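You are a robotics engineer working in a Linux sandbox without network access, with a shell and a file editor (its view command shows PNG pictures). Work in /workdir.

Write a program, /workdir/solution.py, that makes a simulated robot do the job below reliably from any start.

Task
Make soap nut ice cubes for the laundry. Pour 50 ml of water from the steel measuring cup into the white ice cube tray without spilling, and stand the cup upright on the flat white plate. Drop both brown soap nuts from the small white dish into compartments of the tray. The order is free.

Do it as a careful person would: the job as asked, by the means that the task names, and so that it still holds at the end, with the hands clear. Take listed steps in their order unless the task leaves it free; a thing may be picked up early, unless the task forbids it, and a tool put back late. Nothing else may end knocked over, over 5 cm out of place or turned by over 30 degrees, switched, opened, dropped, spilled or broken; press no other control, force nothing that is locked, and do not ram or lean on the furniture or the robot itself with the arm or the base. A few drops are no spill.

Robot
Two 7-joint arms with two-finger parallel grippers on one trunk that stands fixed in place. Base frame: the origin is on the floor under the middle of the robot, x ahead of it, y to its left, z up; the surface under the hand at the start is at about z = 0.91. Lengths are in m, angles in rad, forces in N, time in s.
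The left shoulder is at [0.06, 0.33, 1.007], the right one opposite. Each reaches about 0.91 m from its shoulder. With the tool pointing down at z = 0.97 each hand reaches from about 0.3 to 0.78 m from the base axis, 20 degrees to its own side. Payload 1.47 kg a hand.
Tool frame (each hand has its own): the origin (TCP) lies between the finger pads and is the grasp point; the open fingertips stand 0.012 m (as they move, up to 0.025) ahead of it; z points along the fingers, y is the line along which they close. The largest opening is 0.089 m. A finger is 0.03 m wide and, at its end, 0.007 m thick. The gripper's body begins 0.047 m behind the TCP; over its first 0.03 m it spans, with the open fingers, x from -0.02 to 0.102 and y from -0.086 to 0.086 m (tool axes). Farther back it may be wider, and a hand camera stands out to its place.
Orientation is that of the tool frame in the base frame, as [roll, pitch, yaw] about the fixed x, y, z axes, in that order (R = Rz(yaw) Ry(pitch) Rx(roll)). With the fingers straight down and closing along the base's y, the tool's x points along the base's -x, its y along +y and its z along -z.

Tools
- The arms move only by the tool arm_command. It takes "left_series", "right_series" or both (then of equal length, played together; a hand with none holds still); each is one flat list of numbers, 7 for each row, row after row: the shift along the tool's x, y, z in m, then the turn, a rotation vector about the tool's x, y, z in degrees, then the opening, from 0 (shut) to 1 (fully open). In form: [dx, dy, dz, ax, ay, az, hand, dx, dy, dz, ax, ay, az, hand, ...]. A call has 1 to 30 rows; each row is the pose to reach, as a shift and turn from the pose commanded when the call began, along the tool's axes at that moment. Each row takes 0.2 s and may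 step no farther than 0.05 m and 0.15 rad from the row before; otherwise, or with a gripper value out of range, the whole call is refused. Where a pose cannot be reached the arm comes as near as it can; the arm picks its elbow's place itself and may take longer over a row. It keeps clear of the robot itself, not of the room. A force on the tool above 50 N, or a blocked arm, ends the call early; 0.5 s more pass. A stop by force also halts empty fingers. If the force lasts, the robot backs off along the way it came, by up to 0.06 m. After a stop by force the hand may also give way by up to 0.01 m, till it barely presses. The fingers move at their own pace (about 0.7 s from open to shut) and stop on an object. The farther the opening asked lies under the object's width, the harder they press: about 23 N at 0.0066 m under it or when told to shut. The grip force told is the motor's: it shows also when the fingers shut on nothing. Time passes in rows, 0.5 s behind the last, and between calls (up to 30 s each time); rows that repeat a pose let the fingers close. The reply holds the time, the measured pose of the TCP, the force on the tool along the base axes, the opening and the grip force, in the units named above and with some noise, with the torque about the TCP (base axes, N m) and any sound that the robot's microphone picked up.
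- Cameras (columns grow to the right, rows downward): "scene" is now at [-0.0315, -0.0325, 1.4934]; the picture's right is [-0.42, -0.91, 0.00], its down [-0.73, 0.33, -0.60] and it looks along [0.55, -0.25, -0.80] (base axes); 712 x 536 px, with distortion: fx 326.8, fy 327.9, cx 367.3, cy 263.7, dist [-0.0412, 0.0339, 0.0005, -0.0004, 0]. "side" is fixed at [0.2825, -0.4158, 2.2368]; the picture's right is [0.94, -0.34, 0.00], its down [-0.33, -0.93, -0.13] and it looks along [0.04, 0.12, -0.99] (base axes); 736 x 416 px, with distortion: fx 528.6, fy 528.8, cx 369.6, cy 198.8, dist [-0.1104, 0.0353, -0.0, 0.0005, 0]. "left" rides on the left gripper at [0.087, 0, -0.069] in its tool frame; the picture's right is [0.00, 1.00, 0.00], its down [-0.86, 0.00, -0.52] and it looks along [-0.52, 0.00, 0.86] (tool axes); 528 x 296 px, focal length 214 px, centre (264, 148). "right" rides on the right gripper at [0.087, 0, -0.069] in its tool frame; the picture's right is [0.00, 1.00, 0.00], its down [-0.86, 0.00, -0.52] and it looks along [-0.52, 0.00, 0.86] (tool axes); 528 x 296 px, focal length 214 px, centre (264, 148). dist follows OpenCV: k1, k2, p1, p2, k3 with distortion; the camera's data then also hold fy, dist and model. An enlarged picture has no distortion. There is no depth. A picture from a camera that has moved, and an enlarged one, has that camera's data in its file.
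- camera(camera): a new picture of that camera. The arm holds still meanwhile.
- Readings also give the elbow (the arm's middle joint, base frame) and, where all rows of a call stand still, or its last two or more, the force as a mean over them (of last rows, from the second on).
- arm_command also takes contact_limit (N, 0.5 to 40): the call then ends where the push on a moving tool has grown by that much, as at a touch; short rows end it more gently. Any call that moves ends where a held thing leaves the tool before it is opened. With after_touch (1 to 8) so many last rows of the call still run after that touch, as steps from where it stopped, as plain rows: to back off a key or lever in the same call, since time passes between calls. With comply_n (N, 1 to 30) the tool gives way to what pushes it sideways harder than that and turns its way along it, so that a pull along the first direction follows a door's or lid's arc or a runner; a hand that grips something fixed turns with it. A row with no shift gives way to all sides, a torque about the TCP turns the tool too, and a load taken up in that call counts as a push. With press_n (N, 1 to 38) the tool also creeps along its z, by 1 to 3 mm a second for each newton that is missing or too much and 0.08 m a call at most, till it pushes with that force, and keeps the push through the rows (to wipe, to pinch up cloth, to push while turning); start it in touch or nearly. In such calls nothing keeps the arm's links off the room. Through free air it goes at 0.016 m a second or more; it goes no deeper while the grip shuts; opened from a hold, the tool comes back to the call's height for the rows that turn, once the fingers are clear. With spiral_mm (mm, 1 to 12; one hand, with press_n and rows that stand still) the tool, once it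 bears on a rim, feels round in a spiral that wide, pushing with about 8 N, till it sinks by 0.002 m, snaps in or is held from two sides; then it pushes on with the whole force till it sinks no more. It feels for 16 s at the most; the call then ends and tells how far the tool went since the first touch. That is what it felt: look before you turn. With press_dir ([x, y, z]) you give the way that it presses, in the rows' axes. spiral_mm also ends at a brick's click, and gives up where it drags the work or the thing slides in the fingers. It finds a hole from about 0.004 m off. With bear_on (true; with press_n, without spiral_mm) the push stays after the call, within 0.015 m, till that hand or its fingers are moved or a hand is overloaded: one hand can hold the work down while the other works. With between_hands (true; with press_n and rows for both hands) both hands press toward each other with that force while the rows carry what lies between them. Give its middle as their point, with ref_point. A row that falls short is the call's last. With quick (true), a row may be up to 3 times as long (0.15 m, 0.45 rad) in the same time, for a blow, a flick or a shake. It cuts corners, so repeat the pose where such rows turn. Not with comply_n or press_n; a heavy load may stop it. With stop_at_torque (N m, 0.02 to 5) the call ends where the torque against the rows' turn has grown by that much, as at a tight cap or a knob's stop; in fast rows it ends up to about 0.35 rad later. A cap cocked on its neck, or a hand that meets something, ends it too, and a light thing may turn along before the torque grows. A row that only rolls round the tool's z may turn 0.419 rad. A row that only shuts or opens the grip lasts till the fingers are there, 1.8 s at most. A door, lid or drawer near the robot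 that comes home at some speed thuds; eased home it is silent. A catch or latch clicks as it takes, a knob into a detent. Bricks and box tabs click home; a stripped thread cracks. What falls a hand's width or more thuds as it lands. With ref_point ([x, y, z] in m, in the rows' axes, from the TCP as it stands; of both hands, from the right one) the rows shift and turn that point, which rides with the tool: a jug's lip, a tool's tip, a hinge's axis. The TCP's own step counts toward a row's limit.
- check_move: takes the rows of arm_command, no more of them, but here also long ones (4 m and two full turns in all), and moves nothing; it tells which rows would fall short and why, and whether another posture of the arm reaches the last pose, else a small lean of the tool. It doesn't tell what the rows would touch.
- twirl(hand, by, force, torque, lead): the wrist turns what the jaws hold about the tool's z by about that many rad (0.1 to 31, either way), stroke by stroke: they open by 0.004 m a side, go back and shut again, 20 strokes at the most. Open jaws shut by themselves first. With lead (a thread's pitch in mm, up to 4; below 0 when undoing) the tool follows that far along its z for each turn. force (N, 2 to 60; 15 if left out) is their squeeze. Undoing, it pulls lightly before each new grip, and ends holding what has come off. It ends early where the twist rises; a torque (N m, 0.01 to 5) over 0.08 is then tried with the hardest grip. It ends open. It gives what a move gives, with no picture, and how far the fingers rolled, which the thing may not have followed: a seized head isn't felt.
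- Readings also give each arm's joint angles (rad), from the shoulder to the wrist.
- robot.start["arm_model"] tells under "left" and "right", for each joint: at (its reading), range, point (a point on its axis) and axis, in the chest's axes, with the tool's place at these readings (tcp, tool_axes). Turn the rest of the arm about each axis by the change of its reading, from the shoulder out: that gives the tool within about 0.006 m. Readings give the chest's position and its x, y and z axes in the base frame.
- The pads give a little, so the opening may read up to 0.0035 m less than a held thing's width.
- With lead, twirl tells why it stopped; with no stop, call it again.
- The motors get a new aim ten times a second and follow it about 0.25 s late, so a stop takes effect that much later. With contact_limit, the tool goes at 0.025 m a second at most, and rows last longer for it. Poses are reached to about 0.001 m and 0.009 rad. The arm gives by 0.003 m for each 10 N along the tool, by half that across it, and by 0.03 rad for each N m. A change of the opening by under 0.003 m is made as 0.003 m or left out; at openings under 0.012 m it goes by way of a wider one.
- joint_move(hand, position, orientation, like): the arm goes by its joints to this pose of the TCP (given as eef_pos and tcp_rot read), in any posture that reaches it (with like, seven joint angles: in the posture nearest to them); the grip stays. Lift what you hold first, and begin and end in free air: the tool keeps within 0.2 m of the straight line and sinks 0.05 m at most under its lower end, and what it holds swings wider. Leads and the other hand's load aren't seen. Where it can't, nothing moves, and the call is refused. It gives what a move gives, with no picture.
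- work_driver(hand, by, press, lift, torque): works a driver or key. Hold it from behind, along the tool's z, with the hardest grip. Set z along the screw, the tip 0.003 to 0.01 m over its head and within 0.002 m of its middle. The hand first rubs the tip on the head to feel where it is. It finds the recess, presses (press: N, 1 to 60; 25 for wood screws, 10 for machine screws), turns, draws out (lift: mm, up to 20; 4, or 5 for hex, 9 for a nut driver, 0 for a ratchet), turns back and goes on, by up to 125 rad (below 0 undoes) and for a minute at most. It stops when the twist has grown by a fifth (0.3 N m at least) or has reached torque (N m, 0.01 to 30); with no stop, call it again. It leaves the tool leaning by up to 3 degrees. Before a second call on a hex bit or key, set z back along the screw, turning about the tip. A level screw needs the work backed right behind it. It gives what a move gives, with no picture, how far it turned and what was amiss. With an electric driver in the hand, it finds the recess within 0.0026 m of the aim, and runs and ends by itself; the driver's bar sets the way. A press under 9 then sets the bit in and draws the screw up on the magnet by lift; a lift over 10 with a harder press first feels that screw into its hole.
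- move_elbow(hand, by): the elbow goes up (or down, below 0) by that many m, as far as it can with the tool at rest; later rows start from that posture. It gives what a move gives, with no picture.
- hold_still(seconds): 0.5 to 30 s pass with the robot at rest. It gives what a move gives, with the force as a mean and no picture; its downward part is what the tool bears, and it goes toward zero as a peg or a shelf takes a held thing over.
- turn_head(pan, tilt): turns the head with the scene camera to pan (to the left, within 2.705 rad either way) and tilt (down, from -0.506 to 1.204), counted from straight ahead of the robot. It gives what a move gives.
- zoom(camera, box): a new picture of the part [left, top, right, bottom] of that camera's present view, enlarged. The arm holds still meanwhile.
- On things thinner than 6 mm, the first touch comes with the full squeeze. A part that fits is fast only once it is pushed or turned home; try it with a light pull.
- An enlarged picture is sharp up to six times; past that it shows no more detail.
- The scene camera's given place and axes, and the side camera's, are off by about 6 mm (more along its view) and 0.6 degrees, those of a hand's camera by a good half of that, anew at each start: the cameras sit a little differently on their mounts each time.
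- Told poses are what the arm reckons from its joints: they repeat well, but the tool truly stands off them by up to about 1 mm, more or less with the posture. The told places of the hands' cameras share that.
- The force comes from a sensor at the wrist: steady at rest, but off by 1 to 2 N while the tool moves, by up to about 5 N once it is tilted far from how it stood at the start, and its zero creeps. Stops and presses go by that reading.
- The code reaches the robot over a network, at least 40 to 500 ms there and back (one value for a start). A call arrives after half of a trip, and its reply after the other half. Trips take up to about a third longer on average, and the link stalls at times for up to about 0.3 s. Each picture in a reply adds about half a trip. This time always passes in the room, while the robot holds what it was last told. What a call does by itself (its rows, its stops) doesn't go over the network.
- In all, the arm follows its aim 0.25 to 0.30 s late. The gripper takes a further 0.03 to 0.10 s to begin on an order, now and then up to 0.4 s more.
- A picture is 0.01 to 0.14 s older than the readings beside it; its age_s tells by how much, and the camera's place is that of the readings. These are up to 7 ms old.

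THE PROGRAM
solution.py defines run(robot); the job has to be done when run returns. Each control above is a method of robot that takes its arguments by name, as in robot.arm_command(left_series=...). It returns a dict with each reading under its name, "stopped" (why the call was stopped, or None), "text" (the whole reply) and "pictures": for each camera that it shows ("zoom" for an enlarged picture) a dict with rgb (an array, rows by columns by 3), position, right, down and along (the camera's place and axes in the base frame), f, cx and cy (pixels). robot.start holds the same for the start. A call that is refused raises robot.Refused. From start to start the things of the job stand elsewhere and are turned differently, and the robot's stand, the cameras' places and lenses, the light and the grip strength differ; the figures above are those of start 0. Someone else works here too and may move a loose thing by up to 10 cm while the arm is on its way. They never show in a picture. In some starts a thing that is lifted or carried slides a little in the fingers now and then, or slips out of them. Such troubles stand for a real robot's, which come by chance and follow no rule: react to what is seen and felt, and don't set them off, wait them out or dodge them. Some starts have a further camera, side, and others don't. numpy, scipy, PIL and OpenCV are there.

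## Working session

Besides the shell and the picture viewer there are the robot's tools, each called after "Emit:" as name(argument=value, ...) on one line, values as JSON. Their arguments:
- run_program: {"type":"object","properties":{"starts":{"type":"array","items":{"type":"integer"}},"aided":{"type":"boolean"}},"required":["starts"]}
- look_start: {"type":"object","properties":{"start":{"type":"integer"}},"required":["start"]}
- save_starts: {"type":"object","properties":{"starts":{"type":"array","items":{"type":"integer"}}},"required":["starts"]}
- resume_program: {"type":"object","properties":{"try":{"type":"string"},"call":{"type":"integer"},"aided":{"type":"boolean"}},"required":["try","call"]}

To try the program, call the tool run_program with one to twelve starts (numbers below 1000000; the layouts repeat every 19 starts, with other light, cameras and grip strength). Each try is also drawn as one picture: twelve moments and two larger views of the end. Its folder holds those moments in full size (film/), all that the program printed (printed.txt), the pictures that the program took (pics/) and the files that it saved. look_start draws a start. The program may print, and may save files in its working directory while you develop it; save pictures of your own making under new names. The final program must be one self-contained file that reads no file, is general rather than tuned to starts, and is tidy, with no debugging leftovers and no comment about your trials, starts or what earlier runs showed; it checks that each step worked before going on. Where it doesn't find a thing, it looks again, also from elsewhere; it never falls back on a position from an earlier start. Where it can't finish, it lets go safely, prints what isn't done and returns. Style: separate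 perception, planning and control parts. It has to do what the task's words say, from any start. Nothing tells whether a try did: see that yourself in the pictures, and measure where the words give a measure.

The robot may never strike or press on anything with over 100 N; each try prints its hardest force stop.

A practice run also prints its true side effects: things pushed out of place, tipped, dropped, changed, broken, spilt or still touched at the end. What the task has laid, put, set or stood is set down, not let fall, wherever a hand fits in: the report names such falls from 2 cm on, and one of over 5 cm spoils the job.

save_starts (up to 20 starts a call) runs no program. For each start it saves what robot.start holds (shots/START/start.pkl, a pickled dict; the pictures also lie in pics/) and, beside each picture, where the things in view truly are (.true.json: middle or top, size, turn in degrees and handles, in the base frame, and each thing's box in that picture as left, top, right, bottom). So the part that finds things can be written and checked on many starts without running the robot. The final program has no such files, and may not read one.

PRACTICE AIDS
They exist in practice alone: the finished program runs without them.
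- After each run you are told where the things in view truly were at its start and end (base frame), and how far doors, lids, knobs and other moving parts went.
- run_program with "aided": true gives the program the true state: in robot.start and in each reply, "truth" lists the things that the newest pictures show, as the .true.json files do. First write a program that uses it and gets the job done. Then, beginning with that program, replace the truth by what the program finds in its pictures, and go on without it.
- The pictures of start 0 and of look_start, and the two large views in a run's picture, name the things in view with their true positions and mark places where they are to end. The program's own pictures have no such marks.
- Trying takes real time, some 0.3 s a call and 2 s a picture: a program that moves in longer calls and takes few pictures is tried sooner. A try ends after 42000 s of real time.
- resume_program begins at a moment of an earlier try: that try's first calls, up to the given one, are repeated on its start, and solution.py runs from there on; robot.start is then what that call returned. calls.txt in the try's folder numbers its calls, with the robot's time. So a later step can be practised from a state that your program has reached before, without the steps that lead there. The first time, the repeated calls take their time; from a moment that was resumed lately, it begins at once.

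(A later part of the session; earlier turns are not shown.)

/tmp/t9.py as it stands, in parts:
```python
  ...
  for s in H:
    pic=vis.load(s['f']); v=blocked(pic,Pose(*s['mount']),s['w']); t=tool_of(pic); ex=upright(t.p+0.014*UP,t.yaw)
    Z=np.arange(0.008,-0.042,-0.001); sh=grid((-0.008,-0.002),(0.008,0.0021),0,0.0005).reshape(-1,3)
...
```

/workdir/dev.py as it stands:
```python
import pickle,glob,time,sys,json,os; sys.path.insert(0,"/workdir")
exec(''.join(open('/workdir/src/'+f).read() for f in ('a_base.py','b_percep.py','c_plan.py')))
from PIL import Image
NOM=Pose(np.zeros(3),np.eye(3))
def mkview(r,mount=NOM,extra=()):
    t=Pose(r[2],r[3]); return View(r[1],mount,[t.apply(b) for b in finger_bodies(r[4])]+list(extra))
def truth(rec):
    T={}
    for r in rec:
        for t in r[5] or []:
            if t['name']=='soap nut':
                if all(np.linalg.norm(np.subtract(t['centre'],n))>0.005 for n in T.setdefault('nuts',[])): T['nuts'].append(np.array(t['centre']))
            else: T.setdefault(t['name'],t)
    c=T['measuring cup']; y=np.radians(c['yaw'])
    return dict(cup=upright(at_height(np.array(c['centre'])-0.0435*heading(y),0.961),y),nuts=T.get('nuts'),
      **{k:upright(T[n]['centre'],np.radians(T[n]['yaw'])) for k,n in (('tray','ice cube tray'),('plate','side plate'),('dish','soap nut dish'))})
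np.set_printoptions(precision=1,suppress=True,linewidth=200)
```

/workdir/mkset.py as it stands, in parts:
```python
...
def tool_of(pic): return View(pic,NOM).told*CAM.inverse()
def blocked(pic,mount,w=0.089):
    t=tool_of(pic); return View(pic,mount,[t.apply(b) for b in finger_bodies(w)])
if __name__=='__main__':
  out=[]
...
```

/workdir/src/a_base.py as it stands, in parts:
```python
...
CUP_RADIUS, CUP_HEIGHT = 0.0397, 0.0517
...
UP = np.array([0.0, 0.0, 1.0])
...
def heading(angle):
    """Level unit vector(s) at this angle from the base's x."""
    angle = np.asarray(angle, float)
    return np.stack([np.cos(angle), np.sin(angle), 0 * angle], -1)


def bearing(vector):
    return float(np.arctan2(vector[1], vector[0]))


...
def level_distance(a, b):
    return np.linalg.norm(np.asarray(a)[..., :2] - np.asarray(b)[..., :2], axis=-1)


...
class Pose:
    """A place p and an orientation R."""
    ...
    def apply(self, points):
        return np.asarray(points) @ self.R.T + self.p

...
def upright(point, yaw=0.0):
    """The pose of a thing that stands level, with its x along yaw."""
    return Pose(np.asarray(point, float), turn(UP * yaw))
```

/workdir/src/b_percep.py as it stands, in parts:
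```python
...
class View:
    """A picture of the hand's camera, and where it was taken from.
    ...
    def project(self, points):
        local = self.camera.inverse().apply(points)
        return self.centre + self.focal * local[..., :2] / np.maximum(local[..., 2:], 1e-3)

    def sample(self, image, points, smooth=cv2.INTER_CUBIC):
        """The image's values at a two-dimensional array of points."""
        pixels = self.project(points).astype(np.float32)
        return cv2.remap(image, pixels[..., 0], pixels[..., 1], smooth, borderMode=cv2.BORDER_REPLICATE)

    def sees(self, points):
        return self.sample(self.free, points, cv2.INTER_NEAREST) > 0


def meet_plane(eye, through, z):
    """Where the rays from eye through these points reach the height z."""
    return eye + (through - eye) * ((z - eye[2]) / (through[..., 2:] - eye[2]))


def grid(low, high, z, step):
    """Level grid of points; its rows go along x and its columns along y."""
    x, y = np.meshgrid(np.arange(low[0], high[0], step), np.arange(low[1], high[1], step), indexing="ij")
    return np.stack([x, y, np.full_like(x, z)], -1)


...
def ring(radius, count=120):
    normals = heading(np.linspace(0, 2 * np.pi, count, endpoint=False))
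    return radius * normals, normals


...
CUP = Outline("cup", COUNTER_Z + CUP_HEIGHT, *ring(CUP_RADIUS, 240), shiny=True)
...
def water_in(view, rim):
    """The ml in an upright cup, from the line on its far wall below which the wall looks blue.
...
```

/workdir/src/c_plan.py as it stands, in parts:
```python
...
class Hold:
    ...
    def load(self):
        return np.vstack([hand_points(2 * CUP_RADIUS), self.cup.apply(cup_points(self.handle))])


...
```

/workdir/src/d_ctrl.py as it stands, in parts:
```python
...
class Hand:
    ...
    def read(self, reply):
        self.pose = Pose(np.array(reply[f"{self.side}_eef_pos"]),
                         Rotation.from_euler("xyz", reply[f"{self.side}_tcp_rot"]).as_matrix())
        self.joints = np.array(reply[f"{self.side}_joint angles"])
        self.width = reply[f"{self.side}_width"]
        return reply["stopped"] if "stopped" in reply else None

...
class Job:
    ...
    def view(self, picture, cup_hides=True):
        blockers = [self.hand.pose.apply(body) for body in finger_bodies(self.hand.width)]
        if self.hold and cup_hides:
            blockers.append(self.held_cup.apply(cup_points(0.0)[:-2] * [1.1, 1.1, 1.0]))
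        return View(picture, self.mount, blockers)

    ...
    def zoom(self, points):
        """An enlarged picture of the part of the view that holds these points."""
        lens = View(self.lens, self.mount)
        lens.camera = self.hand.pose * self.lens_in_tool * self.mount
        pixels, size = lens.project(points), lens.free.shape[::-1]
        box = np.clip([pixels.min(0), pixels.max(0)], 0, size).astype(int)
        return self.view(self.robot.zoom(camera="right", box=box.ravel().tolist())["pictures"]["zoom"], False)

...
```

View /workdir/v/a.png

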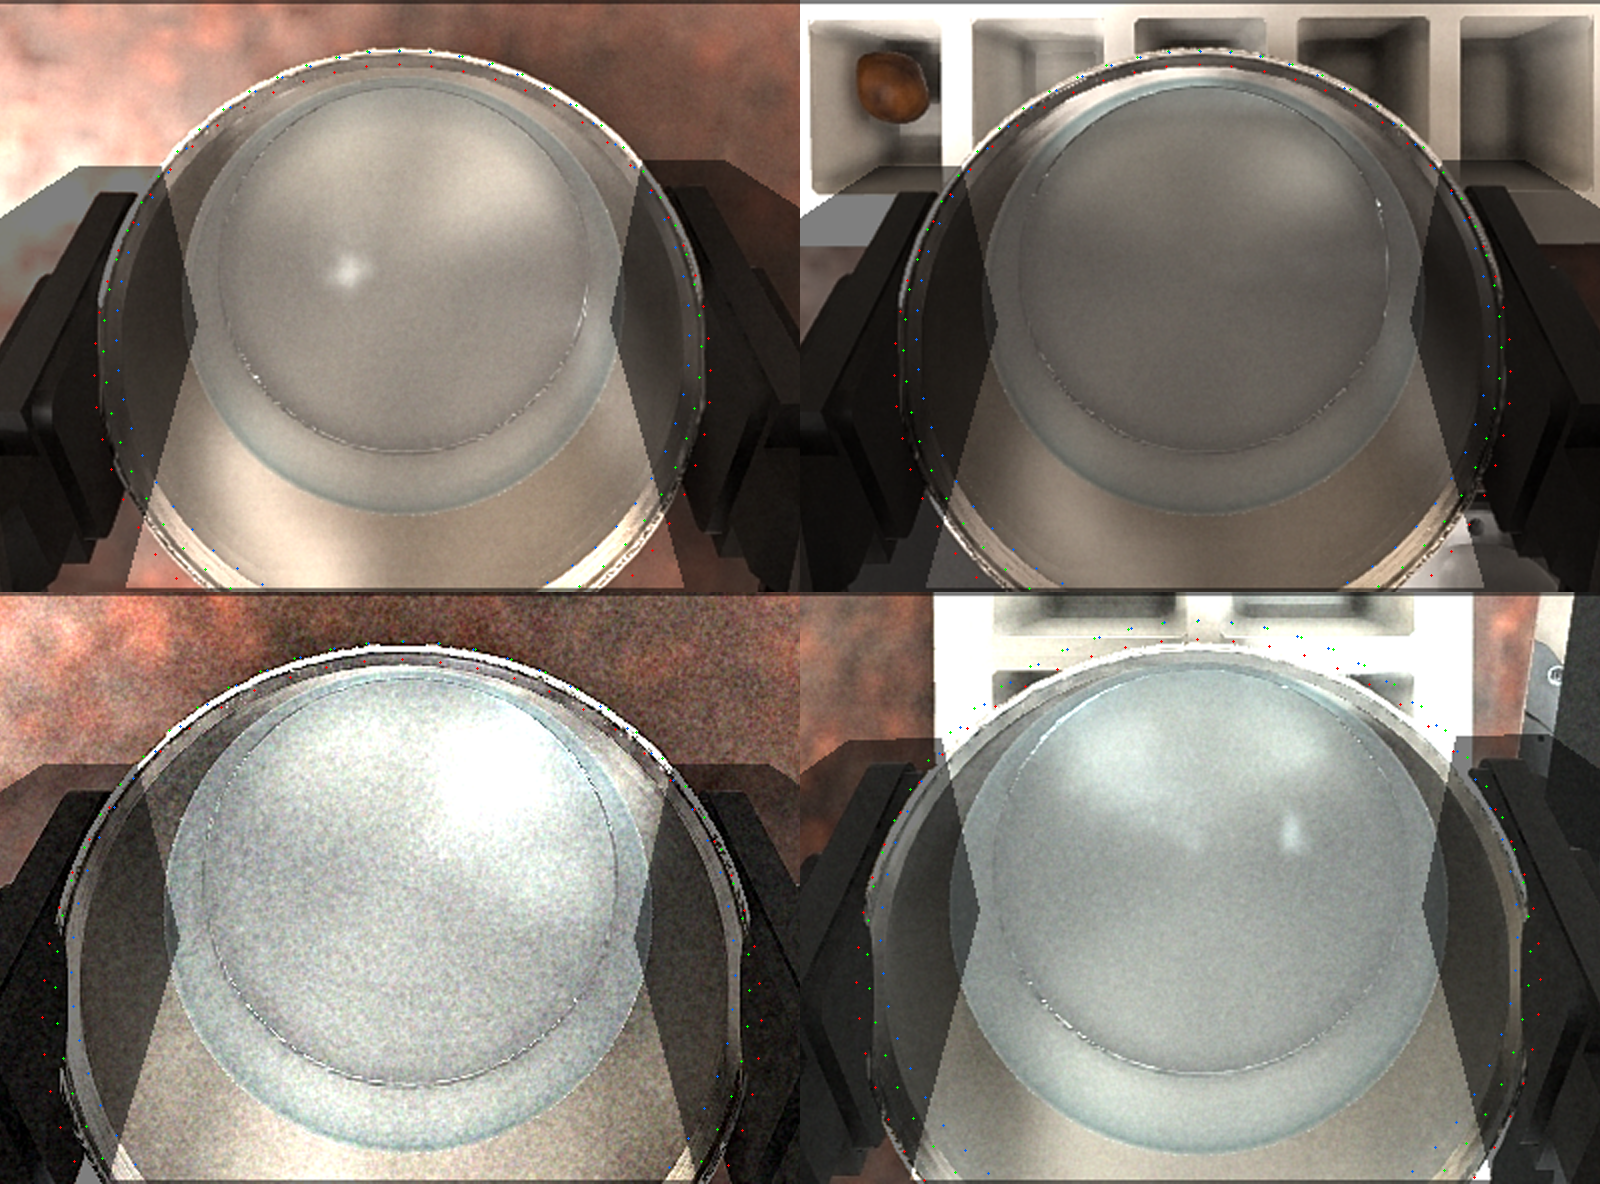

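```bash
cd /workdir; sed -i "s/v=blocked(pic,Pose(\*s\['mount'\]),s\['w'\]); t=tool_of(pic); ex/v=View(pic,Pose(*s['mount'])); t=tool_of(pic); ex/" /tmp/t9.py; python3 /tmp/t9.py | awk 'NR%2==0 || NR>48'
```

```text
11_start0/096 8:42(x1.0) -2:71(x2.0) -31:35(x3.5) -38:46(x-1.5) | top 42
11_start0/101 8:44(x-0.5) -3:73(x1.5) -9:62(x0.0) -38:53(x-1.5) | top 43
11_start0/112 8:38(x-0.5) -3:69(x2.0) -9:57(x0.0) -41:24(x4.5) | top 38
1_start10/109 5:47(x0.5) -3:61(x1.5) -40:46(x-2.0) | top 41
1_start10/114 8:45(x-1.5) -3:60(x1.5) -9:55(x-1.0) -40:46(x-2.5) | top 44
1_start10/124 7:42(x-1.0) -3:52(x1.0) -9:47(x-1.5) | top 40
1_start10/129 8:38(x-1.5) -5:51(x1.5) | top 37
1_start12/079 1:76(x1.5) -39:50(x-2.5) | top 46
1_start12/084 1:76(x1.0) -39:49(x-2.5) | top 44
1_start12/094 0:70(x1.0) -41:21(x5.0) | top 41
1_start17/097 4:50(x1.0) -3:64(x2.0) -6:64(x2.5) -38:37(x3.5) | top 43
1_start17/102 5:51(x1.0) -3:66(x1.5) -7:65(x2.0) -38:39(x3.0) | top 44
1_start17/112 4:46(x0.5) -3:62(x1.5) -7:61(x2.0) -30:21(x3.0) | top 37
1_start17/136 4:42(x1.0) -3:60(x1.5) -7:57(x2.5) | top 35
1_start17/141 4:45(x1.0) -3:65(x1.5) -7:60(x2.0) | top 35
1_start17/150 2:48(x1.0) -4:60(x1.5) -7:57(x2.0) | top 36
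1_start17/156 4:42(x1.0) -3:61(x1.5) -7:57(x2.0) | top 39
11_start3/092 7:50(x-1.0) -2:67(x-1.0) -35:55(x-4.5) | top 47
11_start3/097 5:51(x-1.0) -2:67(x-1.0) -36:54(x-5.0) | top 48
11_start3/103 0:52(x-1.0) -4:51(x-0.5) -9:50(x-3.5) -35:50(x-4.5) | top 40
11_start9/074 5:52(x-1.0) -2:63(x0.0) -38:43(x-3.5) | top 46
11_start9/080 6:52(x-1.0) -3:65(x-0.5) -38:52(x-4.0) | top 49
11_start9/091 5:48(x-0.5) -3:65(x-0.5) -9:56(x-2.5) | top 43
11_start9/135 4:45(x-1.0) -3:60(x-0.5) -41:20(x5.0) | top 39
11_start9/138 6:53(x-1.5) -3:64(x-1.0) -41:24(x-2.0) | top 49
11_start9/141 7:53(x-2.0) 4:52(x-1.5) -3:64(x-1.0) -41:22(x-2.0) | top 48
09_start9/014 -5:65(x1.0) -41:48(x-2.5) | top 41
9_start28/014 5:48(x-1.0) -5:63(x-0.5) -41:41(x-2.5) | top 41
9_start47/015 8:56(x0.0) 1:67(x0.5) -37:49(x-3.0) | top 55
9_start66/014 1:64(x3.5) -27:36(x4.5) -32:50(x0.0) | top 49
9_start85/014 8:41(x-4.0) 1:45(x-4.5) -12:58(x-5.5) -21:45(x-7.0) -26:43(x-7.5) -41:33(x-6.5) | top 40
_start104/014 2:63(x4.0) -3:58(x2.0) -33:33(x5.0) -39:50(x0.5) | top 46
_start85/035_ 8:34(x-2.0) -1:35(x-4.0) -5:36(x-3.5) -12:29(x-5.5) -22:28(x-1.5) -41:57(x-4.0) | top 34
```

```bash
cd /workdir; cat > /tmp/t9.py <<'E'
exec(open('/workdir/mkset.py').read().split("if __name__")[0])
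S=pickle.load(open('/tmp/set_011.pkl','rb'))
def rim_scores(view, rims, blur, faint=0.02, r0=0.0400, r1=0.0411):
    fall = (ndimage.gaussian_filter(view.shade, 0.8, order=(0, 1)) + 1j * ndimage.gaussian_filter(view.shade, 0.8, order=(1, 0)))
    field = view.free * (fall / np.hypot(np.abs(fall), faint)) ** 2
    layers = cv2.GaussianBlur(np.dstack([field.real, field.imag]).astype(np.float32), (0, 0), blur)
    tangents = np.diff(view.project(rims.mean(0) + np.vstack([CUP.points[-1:], CUP.points[1::2]])), axis=0) @ [1, 1j]
    normals = -(tangents / np.abs(tangents)) ** 2
    out=0
    for r,w in ((r0,1),(r1,-1)):
        points = rims[:, None] + ring(r,120)[0]
        values = view.sample(layers, points, cv2.INTER_LINEAR)
        out=out+w*(values[..., 0] * normals.real + values[..., 1] * normals.imag).sum(1)
    return out / np.maximum(view.sees(points).sum(1), 60)
if __name__=='__main__':
  H=[s for s in S if s['kind']=='held']
  for n in (9,28,47,66,85,104): H.append(dict(f=sorted(glob.glob(f'/workdir/runs/009_start{n}/pics/*zoom.png'))[3],mount=(NOM.p,NOM.R),w=0.078))
  H.append(dict(f=sorted(glob.glob(f'/workdir/runs/009_start85/pics/*right.png'))[-1],mount=(NOM.p,NOM.R),w=0.078))
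  for s in H:
    pic=vis.load(s['f']); v=View(pic,Pose(*s['mount'])); t=tool_of(pic); ex=upright(t.p+0.014*UP,t.yaw)
    Z=np.arange(0.008,-0.046,-0.001); sh=grid((-0.008,-0.002),(0.008,0.0021),0,0.0004).reshape(-1,3)
    R=ex.apply((sh[None]+Z[:,None,None]*UP).reshape(-1,3))
    sc=rim_scores(v,R,float(sys.argv[1]),float(sys.argv[2])).reshape(len(Z),-1); m=sc.max(1)
    pk=[k for k in range(len(Z)) if m[k]==m[max(0,k-3):k+4].max() and m[k]>0.5*m.max()]
    print(s['f'][-23:-9].replace('/pics',''),' '.join(f"{Z[k]*1000:.0f}:{m[k]*100:.0f}(x{sh[sc[k].argmax(),0]*1000:.1f})" for k in pk))
E
python3 /tmp/t9.py 1.0 0.02
```

```text
tart0/094 -1:58(x1.6) -10:39(x-0.8) -38:40(x-2.0)
tart0/096 8:31(x1.2) -1:55(x1.6) -10:38(x-0.8) -38:40(x-2.0)
tart0/099 -1:53(x2.0) -10:36(x-0.4) -38:41(x-2.0)
tart0/101 7:33(x0.8) -1:53(x1.6) -10:37(x-0.4) -38:44(x-2.0)
tart0/109 7:28(x0.8) -1:43(x1.6) -10:45(x-0.4)
tart0/112 7:27(x0.8) -3:42(x2.4) -10:42(x-0.4)
art10/106 2:46(x1.2) -2:49(x1.2) -10:32(x-1.2) -41:35(x-2.8)
art10/109 2:45(x1.2) -2:45(x1.2) -41:37(x-2.8)
art10/111 -2:52(x1.2) -41:37(x-2.8)
art10/114 -2:50(x1.2) -10:35(x-1.2) -41:36(x-3.2)
art10/121 6:31(x1.6) -2:47(x1.2) -10:35(x-1.2)
art10/124 4:29(x0.4) -1:33(x0.8) -10:36(x-1.6)
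art10/127 8:24(x1.6) -1:33(x1.2) -9:35(x-1.6)
art10/129 8:26(x1.6) -1:32(x1.2) -9:32(x-1.6) -14:20(x-2.8)
art10/131 -2:35(x1.2) -9:32(x-1.6)
art12/079 1:54(x1.2) -7:37(x-1.6) -39:41(x-2.8)
art12/081 8:32(x1.2) 1:52(x1.2) -7:36(x-1.6) -39:42(x-2.8)
art12/084 2:59(x1.2) -7:38(x-1.6) -39:44(x-2.8)
art12/086 1:61(x0.8) -7:38(x-1.6) -39:44(x-2.8)
art12/094 1:50(x0.8) -8:31(x-1.6)
art12/097 1:48(x0.8) -7:39(x-1.6)
art17/097 -1:54(x1.6) -6:37(x2.4) -10:36(x-0.8) -45:46(x-2.4)
art17/100 7:34(x0.8) -1:54(x1.6) -10:38(x-0.8) -44:48(x-2.0)
art17/102 -1:53(x1.6) -10:39(x-1.2) -44:46(x-2.0)
art17/105 4:29(x0.4) -1:40(x1.6) -10:38(x-1.2) -44:37(x-2.4)
art17/112 8:29(x1.6) 4:28(x0.8) -1:37(x1.6) -10:37(x-1.2)
art17/115 1:38(x0.8) -10:40(x-1.2)
art17/136 8:26(x1.6) -2:37(x1.6) -10:41(x-0.8)
art17/138 8:28(x1.2) 4:31(x0.8) -3:38(x2.0) -10:41(x-0.8)
art17/141 4:28(x0.8) -1:41(x2.0) -10:40(x-0.8)
art17/148 8:29(x1.6) -1:36(x2.0) -10:33(x-0.8)
art17/150 4:35(x0.8) -2:39(x1.6) -10:34(x-0.8)
art17/154 -2:40(x1.6) -7:35(x2.0)
art17/156 8:27(x1.6) -2:42(x2.0) -10:35(x-0.8)
art17/158 7:27(x1.6) -2:38(x1.6) -7:34(x2.4)
tart3/092 7:37(x-0.8) -1:55(x-0.8) -10:33(x-4.0) -36:44(x-5.2)
tart3/095 7:37(x-0.8) -1:53(x-0.8) -10:34(x-4.0) -36:43(x-5.2)
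tart3/097 7:40(x-0.8) 0:54(x-0.8) -36:41(x-5.2)
tart3/100 7:31(x-0.8) 0:44(x-1.2) -10:40(x-4.0) -36:44(x-5.2)
tart3/103 5:30(x-0.8) -1:40(x-1.2) -10:40(x-4.0) -36:44(x-5.2)
tart9/072 8:36(x-0.8) 0:46(x0.0) -9:32(x-2.8) -39:35(x-4.0)
tart9/074 5:36(x-0.4) 0:45(x0.0) -9:37(x-2.8) -39:36(x-4.0)
tart9/077 5:39(x-0.4) 0:48(x0.0) -6:36(x0.4) -39:34(x-4.4)
tart9/080 7:42(x-0.8) 0:50(x0.0) -39:39(x-4.4)
tart9/088 5:36(x-0.8) 0:40(x-0.4) -9:39(x-2.8)
tart9/091 7:31(x-0.8) -1:41(x-0.4) -10:39(x-2.8)
tart9/133 7:29(x-1.2) -1:37(x-0.8) -6:30(x-1.2) -10:40(x-3.2)
tart9/135 7:34(x-1.2) -2:39(x-0.8) -10:40(x-3.2)
tart9/138 7:43(x-1.6) -2:39(x-1.2) -13:23(x-4.0)
tart9/141 7:40(x-2.0) -1:40(x-0.8) -13:24(x-4.0)
tart9/014 5:36(x0.4) -3:50(x0.8) -12:39(x-2.0) -41:38(x-2.4)
art28/014 5:35(x-0.8) -3:54(x-0.8) -12:38(x-3.6) -44:44(x-5.2)
art47/015 4:45(x0.8) -5:46(x-2.0) -37:41(x-2.8)
art66/014 4:50(x3.2) -5:41(x0.8) -33:47(x-0.4)
art85/014 8:31(x-3.6) 1:34(x-4.4) -5:29(x-4.4) -12:31(x-5.6) -18:23(x-5.2) -23:23(x-6.8) -30:20(x-6.8) -43:22(x-6.0)
rt104/014 2:46(x4.4) -4:38(x1.6) -39:51(x0.4)
rt85/035_ 8:21(x-1.6) -7:15(x-0.8) -23:14(x7.6) -28:17(x0.4) -34:19(x-3.6) -38:18(x-2.8)
```

```bash
cd /workdir; cat > /tmp/t11.py <<'E'
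exec(open('/tmp/t9.py').read().split("if __name__=='__main__':\n  H")[0])
def layers_of(view,blur,faint=0.02):
    fall = (ndimage.gaussian_filter(view.shade, 0.7, order=(0, 1)) + 1j * ndimage.gaussian_filter(view.shade, 0.7, order=(1, 0)))
    field = view.free * (fall / np.hypot(np.abs(fall), faint)) ** 2
    return cv2.GaussianBlur(np.dstack([field.real, field.imag]).astype(np.float32), (0, 0), blur)
def rzmap(v,rim,ang,Rs,Zs):
    L=layers_of(v,0.8); out=[]
    for z in Zs:
        P=rim+z*UP+heading(ang)[None]*Rs[:,None,None]
        t=(v.project(P[len(Rs)//2]+0.0001*heading(ang+np.pi/2))-v.project(P[len(Rs)//2]))@[1,1j]; n=-(t/abs(t))**2
        val=v.sample(L,P,cv2.INTER_LINEAR); out.append((val[...,0]*n.real+val[...,1]*n.imag).sum(1)/v.sees(P).sum(1).clip(1))
    return np.array(out)
Rs=np.arange(0.031,0.043,0.0001); Z1=np.arange(0.003,-0.008,-0.0001); Z2=np.arange(-0.045,-0.056,-0.0001)
A=[];B=[]
for s in S:
    v=View(vis.load(s['f']),Pose(*s['mount']))
    if s['kind']=='stand' and '[' in s['log']:
        rim=np.array(eval(s['log'][s['log'].index('['):]))
        if rim[2]>0.965: continue
        a=bearing(rim-v.camera.p)
        A.append(np.hstack([rzmap(v,rim,a+np.linspace(-1.3,1.3,100),Rs,Z1),rzmap(v,rim,a+np.linspace(-1.0,1.0,100),Rs,Z2),rzmap(v,rim,a+np.linspace(-np.pi,np.pi,200),Rs,Z1)]))
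    elif s['kind']=='held':
        t=tool_of(vis.load(s['f'])); ex=upright(t.p+0.014*UP,t.yaw)
        sh=np.array(list(product(np.arange(-0.003,0.003,0.0002),np.arange(-0.002,0.002,0.0002),np.arange(-0.003,0.003,0.0005))))
        R=ex.apply(sh); rim=R[rim_scores(v,R,1.0).argmax()]; a=np.linspace(-np.pi,np.pi,200)
        B.append(np.hstack([rzmap(v,rim,a,Rs,Z1),rzmap(v,rim,a,Rs,Z2),rzmap(v,rim,a,Rs,Z1)]))
M=np.vstack([np.mean(A,0),np.mean(B,0)])
pk=(M==ndimage.maximum_filter(M,9))&(M>0.2)
for i,j in zip(*np.nonzero(pk)): print('stand' if i<len(Z1) else 'held',j//len(Rs),f"r {Rs[j%len(Rs)]*1000:.1f} z {(Z2 if j//len(Rs)==1 else Z1)[i%len(Z1)]*1000:.1f} {M[i,j]:.2f}")
Image.fromarray(cv2.resize((M/0.7*255).clip(0,255).astype(np.uint8),None,fx=2,fy=2)).save('/workdir/v/a.png')
E
python3 /tmp/t11.py
```

```text
Traceback (most recent call last):
  File "/tmp/t11.py", line 21, in <module>
    A.append(np.hstack([rzmap(v,rim,a+np.linspace(-1.3,1.3,100),Rs,Z1),rzmap(v,rim,a+np.linspace(-1.0,1.0,100),Rs,Z2),rzmap(v,rim,a+np.linspace(-np.pi,np.pi,200),Rs,Z1)]))
             ~~~~~~~~~^^^^^^^^^^^^^^^^^^^^^^^^^^^^^^^^^^^^^^^^^^^^^^^^^^^^^^^^^^^^^^^^^^^^^^^^^^^^^^^^^^^^^^^^^^^^^^^^^^^^^^^^^^^^^^^^^^^^^^^^^^^^^^^^^^^^^^^^^^^^^^^^^^^^
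ValueError: all the input array dimensions except for the concatenation axis must match exactly, but along dimension 0, the array at index 0 has size 110 and the array at index 1 has size 111
```

View /workdir/v/a.png

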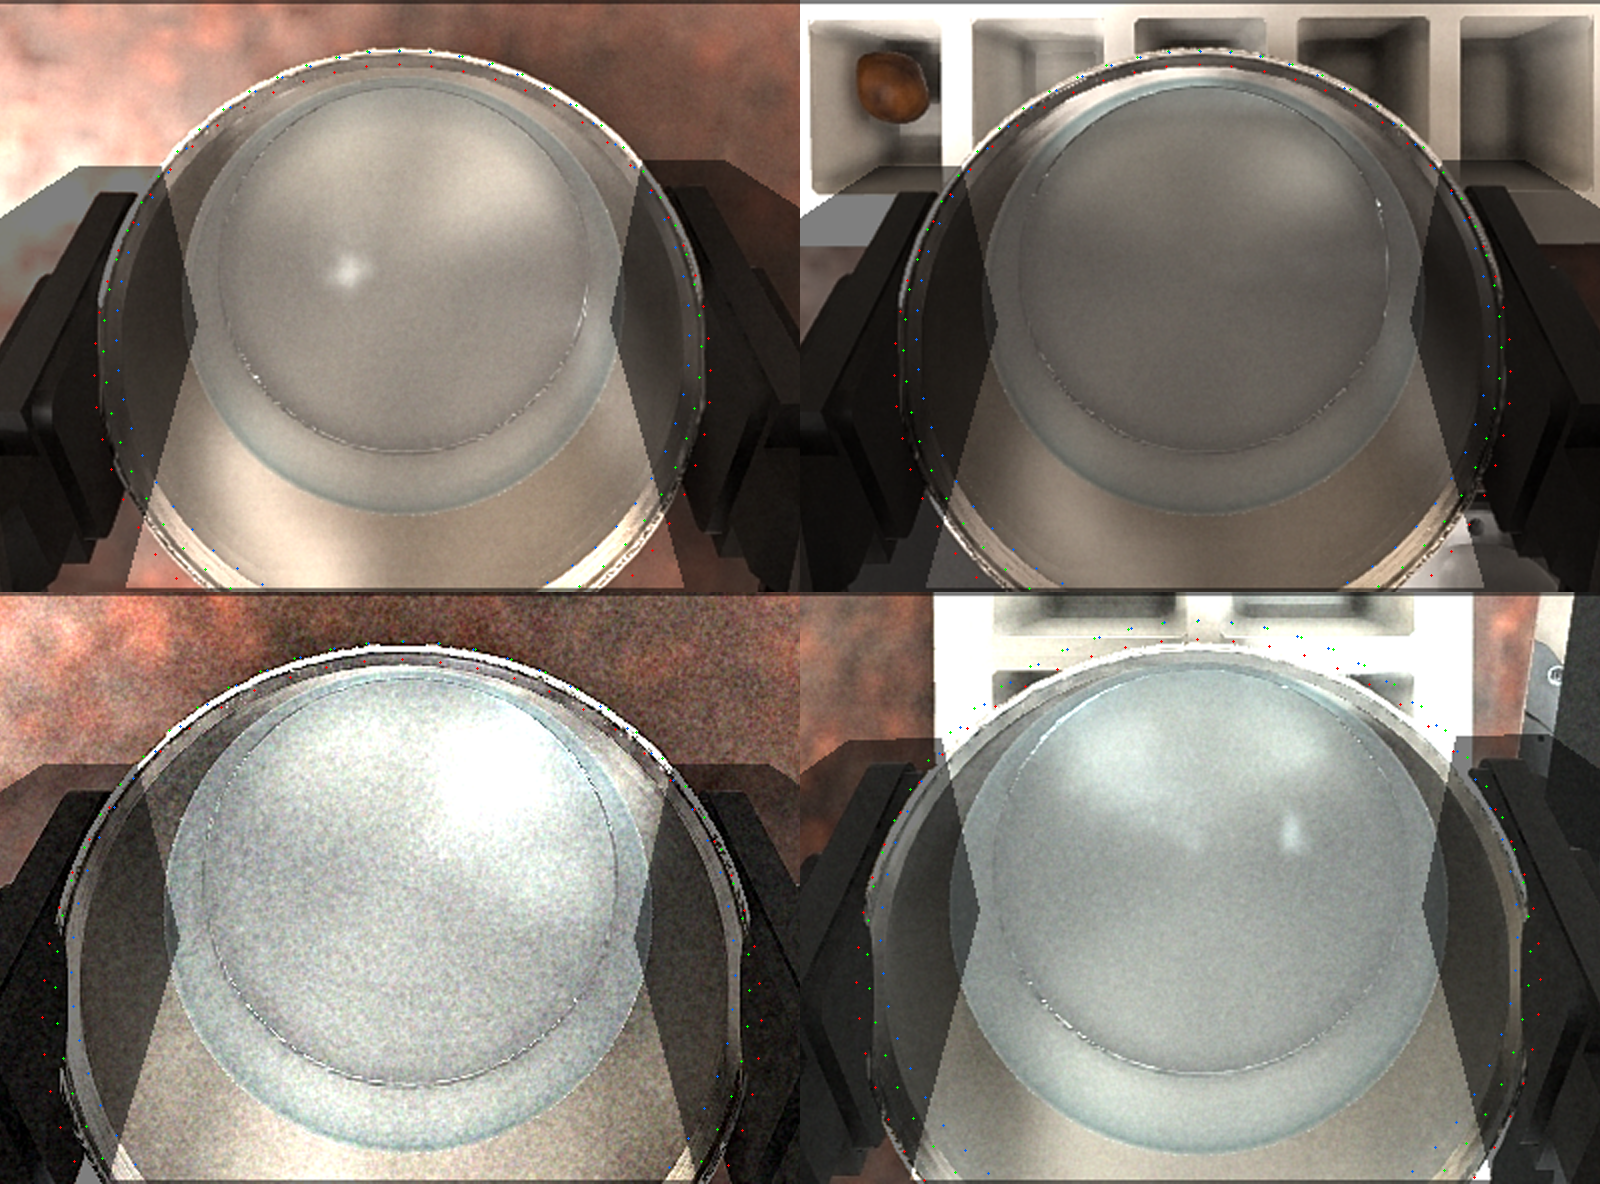

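```bash
cd /workdir; sed -i 's/Z2=np.arange(-0.045,-0.056,-0.0001)/Z2=Z1-0.047/' /tmp/t11.py; python3 /tmp/t11.py
```

```text
stand 1 r 36.6 z -44.0 0.43
stand 0 r 37.7 z 1.4 0.79
stand 0 r 40.0 z 0.2 0.76
stand 2 r 40.1 z 0.0 0.82
stand 0 r 39.3 z -0.2 0.79
stand 2 r 39.8 z -0.7 0.83
stand 0 r 39.0 z -1.0 0.81
stand 2 r 39.5 z -1.5 0.82
stand 0 r 37.5 z -2.5 0.79
stand 2 r 37.8 z -2.9 0.69
stand 0 r 42.6 z -7.9 0.57
held 1 r 35.9 z -44.0 0.31
held 0 r 37.4 z 1.5 0.50
held 2 r 37.4 z 1.5 0.50
held 0 r 39.8 z 0.2 0.61
held 2 r 39.8 z 0.2 0.61
held 1 r 35.6 z -47.4 0.28
held 0 r 39.8 z -2.3 0.63
held 2 r 39.8 z -2.3 0.63
held 0 r 37.7 z -2.9 0.59
held 2 r 37.7 z -2.9 0.59
held 1 r 35.5 z -51.7 0.23
held 0 r 40.1 z -5.0 0.58
held 1 r 40.2 z -52.0 0.27
held 2 r 40.1 z -5.0 0.58
held 0 r 40.3 z -6.5 0.57
held 2 r 40.3 z -6.5 0.57
```

```bash
cd /workdir; cat > /tmp/t12.py <<'E'
exec(open('/workdir/mkset.py').read().split("if __name__")[0])
S=pickle.load(open('/tmp/set_011.pkl','rb'))
RINGS=((0.0400,0.0,1.0),(0.0412,0.0,-0.7),(0.0377,-0.0029,1.0),(0.0365,-0.0029,-0.7))
def rim_scores(view, rims, blur, rings=RINGS):
    fall = ndimage.gaussian_filter(view.shade, 0.8, order=(0, 1)) + 1j * ndimage.gaussian_filter(view.shade, 0.8, order=(1, 0))
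    field = view.free * (fall / np.hypot(np.abs(fall), 0.02)) ** 2
    layers = cv2.GaussianBlur(np.dstack([field.real, field.imag]).astype(np.float32), (0, 0), blur)
    middle, circle = rims.mean(0), ring(1.0, 90)[0]
    outline = view.project(middle + CUP_RADIUS * circle) @ [1, 1j]
    normals = -np.exp(2j * np.angle(np.roll(outline, -1) - np.roll(outline, 1)))
    score = 0.0
    for radius, z, weight in rings:
        edge = radius * circle + z * UP
        shown = (z == 0) | (level_distance(meet_plane(view.camera.p, middle + edge, middle[2]), middle) < 0.039)
        values = view.sample(layers, rims[:, None] + edge[shown], cv2.INTER_LINEAR)
        score = score + weight * (values[..., 0] @ normals.real[shown] + values[..., 1] @ normals.imag[shown])
    return score / len(circle)
def box(reach,step): 
    return np.array(list(product(*(np.arange(-r,r+s/2,s) for r,s in zip(reach,step)))))
def measure(v,rough):
    rim=rough; ray=rough-v.camera.p; axes=np.array([[1,0,0],[0,1,0],ray/ray[2]])
    for reach,step,blur in (((0.005,0.005,0.009),(0.0005,0.0005,0.001),1.5),((0.0008,0.0008,0.002),(0.0001,0.0001,0.0004),1.0)):
        R=rim+box(reach,step)@axes; sc=rim_scores(v,R,blur); rim=R[sc.argmax()]
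    return rim,sc.max()
if __name__=='__main__' and sys.argv[1]=='held':
  H=[s for s in S if s['kind']=='held']
  for n in (9,28,47,66,85,104): H.append(dict(f=sorted(glob.glob(f'/workdir/runs/009_start{n}/pics/*zoom.png'))[3],mount=(NOM.p,NOM.R),w=0.078))
  H.append(dict(f=sorted(glob.glob(f'/workdir/runs/009_start85/pics/*right.png'))[-1],mount=(NOM.p,NOM.R),w=0.078))
  for s in H:
    pic=vis.load(s['f']); v=View(pic,Pose(*s['mount'])); t=tool_of(pic); ex=upright(t.p+0.014*UP,t.yaw)
    Z=np.arange(0.008,-0.046,-0.001); sh=grid((-0.008,-0.002),(0.008,0.0021),0,0.0004).reshape(-1,3)
    R=ex.apply((sh[None]+Z[:,None,None]*UP).reshape(-1,3))
    sc=rim_scores(v,R,1.0).reshape(len(Z),-1); m=sc.max(1)
    pk=sorted([k for k in range(len(Z)) if m[k]==m[max(0,k-3):k+4].max()],key=lambda k:-m[k])[:2]
    print(s['f'][-22:-9].replace('/pics',''),' '.join(f"{Z[k]*1000:.0f}:{m[k]*100:.0f}(x{sh[sc[k].argmax(),0]*1000:.1f})" for k in pk),end=' | ')
elif __name__=='__main__':
  for s in S:
    if s['kind']!='stand': continue
    v=blocked(vis.load(s['f']),Pose(*s['mount'])); t0=time.time(); rim,sc=measure(v,s['rough']); w=water_in(v,rim)
    old=np.array(eval(s['log'][s['log'].index('['):])) if '[' in s['log'] else None
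    ow=water_in(v,old) if old is not None else None
    print(s['f'][-22:-9].replace('/pics',''),rim*1000,f"{sc:.2f} {w or 0:.1f} old {ow or 0:.1f}")
E
python3 /tmp/t12.py held; echo; python3 /tmp/t12.py stand
```

```text
art0/094 -1:92(x1.6) -38:57(x-2.0) | art0/096 -1:89(x1.6) -38:58(x-2.0) | art0/099 -1:92(x2.0) -38:56(x-2.0) | art0/101 -1:88(x2.0) -38:62(x-2.0) | art0/109 -1:78(x1.6) 3:53(x1.2) | art0/112 -1:82(x2.0) -43:34(x0.4) | rt10/106 -2:66(x1.2) -41:49(x-2.8) | rt10/109 -1:66(x1.2) -41:51(x-2.8) | rt10/111 -2:64(x1.2) -41:51(x-2.8) | rt10/114 -2:63(x1.2) -41:48(x-2.8) | rt10/121 -2:60(x1.2) -44:28(x-2.0) | rt10/124 -1:53(x0.8) -45:25(x4.4) | rt10/127 -1:53(x1.2) -10:31(x-1.6) | rt10/129 -1:51(x0.8) -12:25(x2.8) | rt10/131 -1:54(x1.2) -45:27(x4.8) | rt12/079 2:86(x1.2) -40:55(x-3.2) | rt12/081 2:84(x1.2) -40:55(x-3.2) | rt12/084 1:81(x1.2) -40:55(x-3.2) | rt12/086 1:79(x0.8) -40:59(x-3.2) | rt12/094 1:73(x0.8) -45:37(x-0.4) | rt12/097 1:75(x0.8) -45:39(x-0.8) | rt17/097 -1:79(x1.6) -45:61(x-2.4) | rt17/100 -1:78(x1.6) -45:62(x-2.4) | rt17/102 -1:78(x1.6) -45:58(x-2.4) | rt17/105 -2:70(x1.2) -45:54(x-2.4) | rt17/112 -2:74(x1.2) 7:42(x1.6) | rt17/115 -2:80(x1.2) -20:23(x3.6) | rt17/136 -2:75(x1.6) 7:36(x1.6) | rt17/138 -2:78(x1.6) 7:38(x2.0) | rt17/141 -2:73(x1.6) 7:40(x1.6) | rt17/148 -2:71(x1.6) -45:37(x4.4) | rt17/150 -2:72(x1.2) -45:25(x5.2) | rt17/154 -2:71(x1.6) -45:29(x4.8) | rt17/156 -2:68(x1.6) -45:26(x4.8) | rt17/158 -2:69(x1.6) -45:28(x4.8) | art3/092 -1:74(x-0.8) -36:62(x-5.2) | art3/095 -1:75(x-0.8) -36:59(x-4.8) | art3/097 -1:71(x-0.8) -36:56(x-5.2) | art3/100 -1:59(x-1.2) -36:59(x-5.2) | art3/103 -1:61(x-0.8) -36:59(x-5.2) | art9/072 -1:67(x-0.4) -39:51(x-4.0) | art9/074 0:72(x0.0) -39:52(x-4.0) | art9/077 0:76(x0.0) 4:54(x-0.4) | art9/080 0:76(x0.0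) -39:58(x-4.4) | art9/088 -1:71(x-0.4) 4:52(x-0.4) | art9/091 -1:74(x-0.4) -45:30(x2.0) | art9/133 -2:68(x-0.8) -45:25(x-1.2) | art9/135 -2:73(x-0.8) -45:25(x-1.2) | art9/138 -1:64(x-0.8) -45:44(x-2.4) | art9/141 -1:62(x-0.8) -45:43(x-2.4) | art9/014 -3:85(x0.8) -42:56(x-3.2) | rt28/014 -3:79(x-0.8) -44:66(x-5.2) | rt47/015 3:74(x0.4) -38:59(x-3.6) | rt66/014 3:72(x3.2) -33:63(x-0.4) | rt85/014 -4:46(x-3.6) -12:44(x-6.0) | t104/014 5:69(x4.0) -39:67(x0.4) | t85/035_ -39:52(x-2.8) -24:29(x7.2) | 
art0/064 [ 305.  -460.3  962.7] 1.38 97.8 old 97.8
art0/068 [ 304.9 -460.6  962.7] 1.33 97.4 old 97.4
art0/083 [ 304.1 -461.2  962.7] 1.32 98.2 old 98.9
art0/087 [ 303.8 -461.2  962.7] 1.34 97.0 old 97.4
art0/123 [ 554.9 -286.5  968.7] 1.10 48.1 old 0.0
art0/127 [ 554.6 -286.7  968.5] 0.93 47.8 old 0.0
art0/144 [ 554.7 -286.9  968.7] 1.04 47.0 old 0.0
art0/149 [ 461.1 -185.  1008.3] 0.24 0.0 old 0.0
art0/166 [ 554.7 -286.5  968.5] 1.11 47.4 old 44.8
art0/169 [ 554.7 -286.7  968.1] 1.03 47.4 old 0.0
art0/172 [ 554.7 -287.   968.1] 1.01 47.4 old 0.0
art0/178 [ 461.1 -184.  1007.7] 0.23 0.0 old 0.0
art0/184 [ 479.9 -191.4  983.5] 0.34 0.0 old 0.0
art0/187 [ 555.  -286.9  968.7] 1.08 47.8 old 44.8
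rt10/065 [ 422.8 -615.   962.1] 1.17 87.3 old 87.6
rt10/069 [ 423.  -615.3  962.1] 1.02 87.3 old 87.6
rt10/075 [ 423.  -612.3  968.3] 0.68 77.1 old 88.0
rt10/078 [ 422.9 -615.3  962.3] 1.09 87.3 old 87.6
rt10/095 [ 423.4 -553.8  962.1] 1.21 86.5 old 86.5
rt10/099 [ 423.  -553.6  962.7] 1.21 86.9 old 87.3
rt12/065 [ 332.6 -402.   962.1] 1.32 85.8 old 86.1
rt12/069 [ 332.6 -401.8  961.7] 1.31 85.4 old 84.6
rt12/106 [ 603.2 -234.3  967.7] 1.17 32.0 old 0.0
rt12/110 [ 603.6 -234.6  967.5] 0.96 32.3 old 32.0
rt12/113 [ 604.  -234.4  967.1] 1.02 31.6 old 0.0
rt12/116 [ 604.  -234.3  967.7] 1.05 30.8 old 28.6
rt12/123 [ 604.4 -233.7  967.5] 1.10 31.2 old 28.6
rt17/064 [ 377.4 -481.6  962.5] 1.44 74.5 old 74.8
rt17/067 [ 377.2 -482.   962.1] 1.34 74.8 old 74.5
rt17/084 [ 375.  -479.8  962.7] 1.27 74.5 old 74.8
rt17/087 [ 375.  -480.3  962.7] 1.25 73.7 old 74.8
rt17/123 [ 644.7 -175.7  956.1] 0.37 0.0 old 0.0
rt17/126 [ 606.2 -283.2  967.7] 1.02 22.6 old 20.7
rt17/129 [ 606.  -283.7  967.7] 1.12 22.6 old 21.4
art3/062 [ 298.6 -566.   962.1] 1.08 101.9 old 102.3
art3/066 [ 298.5 -566.2  962.1] 0.86 101.9 old 102.7
art3/081 [ 299.5 -502.8  962.1] 1.11 102.3 old 101.5
art3/085 [ 299.3 -502.6  961.7] 1.26 102.7 old 102.7
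art9/059 [ 376.5 -239.6  962.1] 1.43 91.8 old 91.8
art9/062 [ 376.5 -239.3  962.1] 1.33 91.4 old 91.8
art9/099 [ 605.1 -232.3  967.7] 1.14 39.9 old 39.1
art9/105 [ 605.3 -232.4  968.1] 1.04 39.5 old 0.0
art9/111 [ 605.6 -232.   967.7] 1.05 39.5 old 0.0
art9/114 [ 510.2 -131.3 1007.9] 0.25 133.1 old 0.0
art9/120 [ 530.5 -137.5  981.7] 0.37 149.7 old 0.0
art9/123 [ 604.9 -231.5  968.1] 1.15 39.1 old 36.1
art9/126 [ 604.7 -231.5  967.7] 1.19 39.9 old 38.4
```

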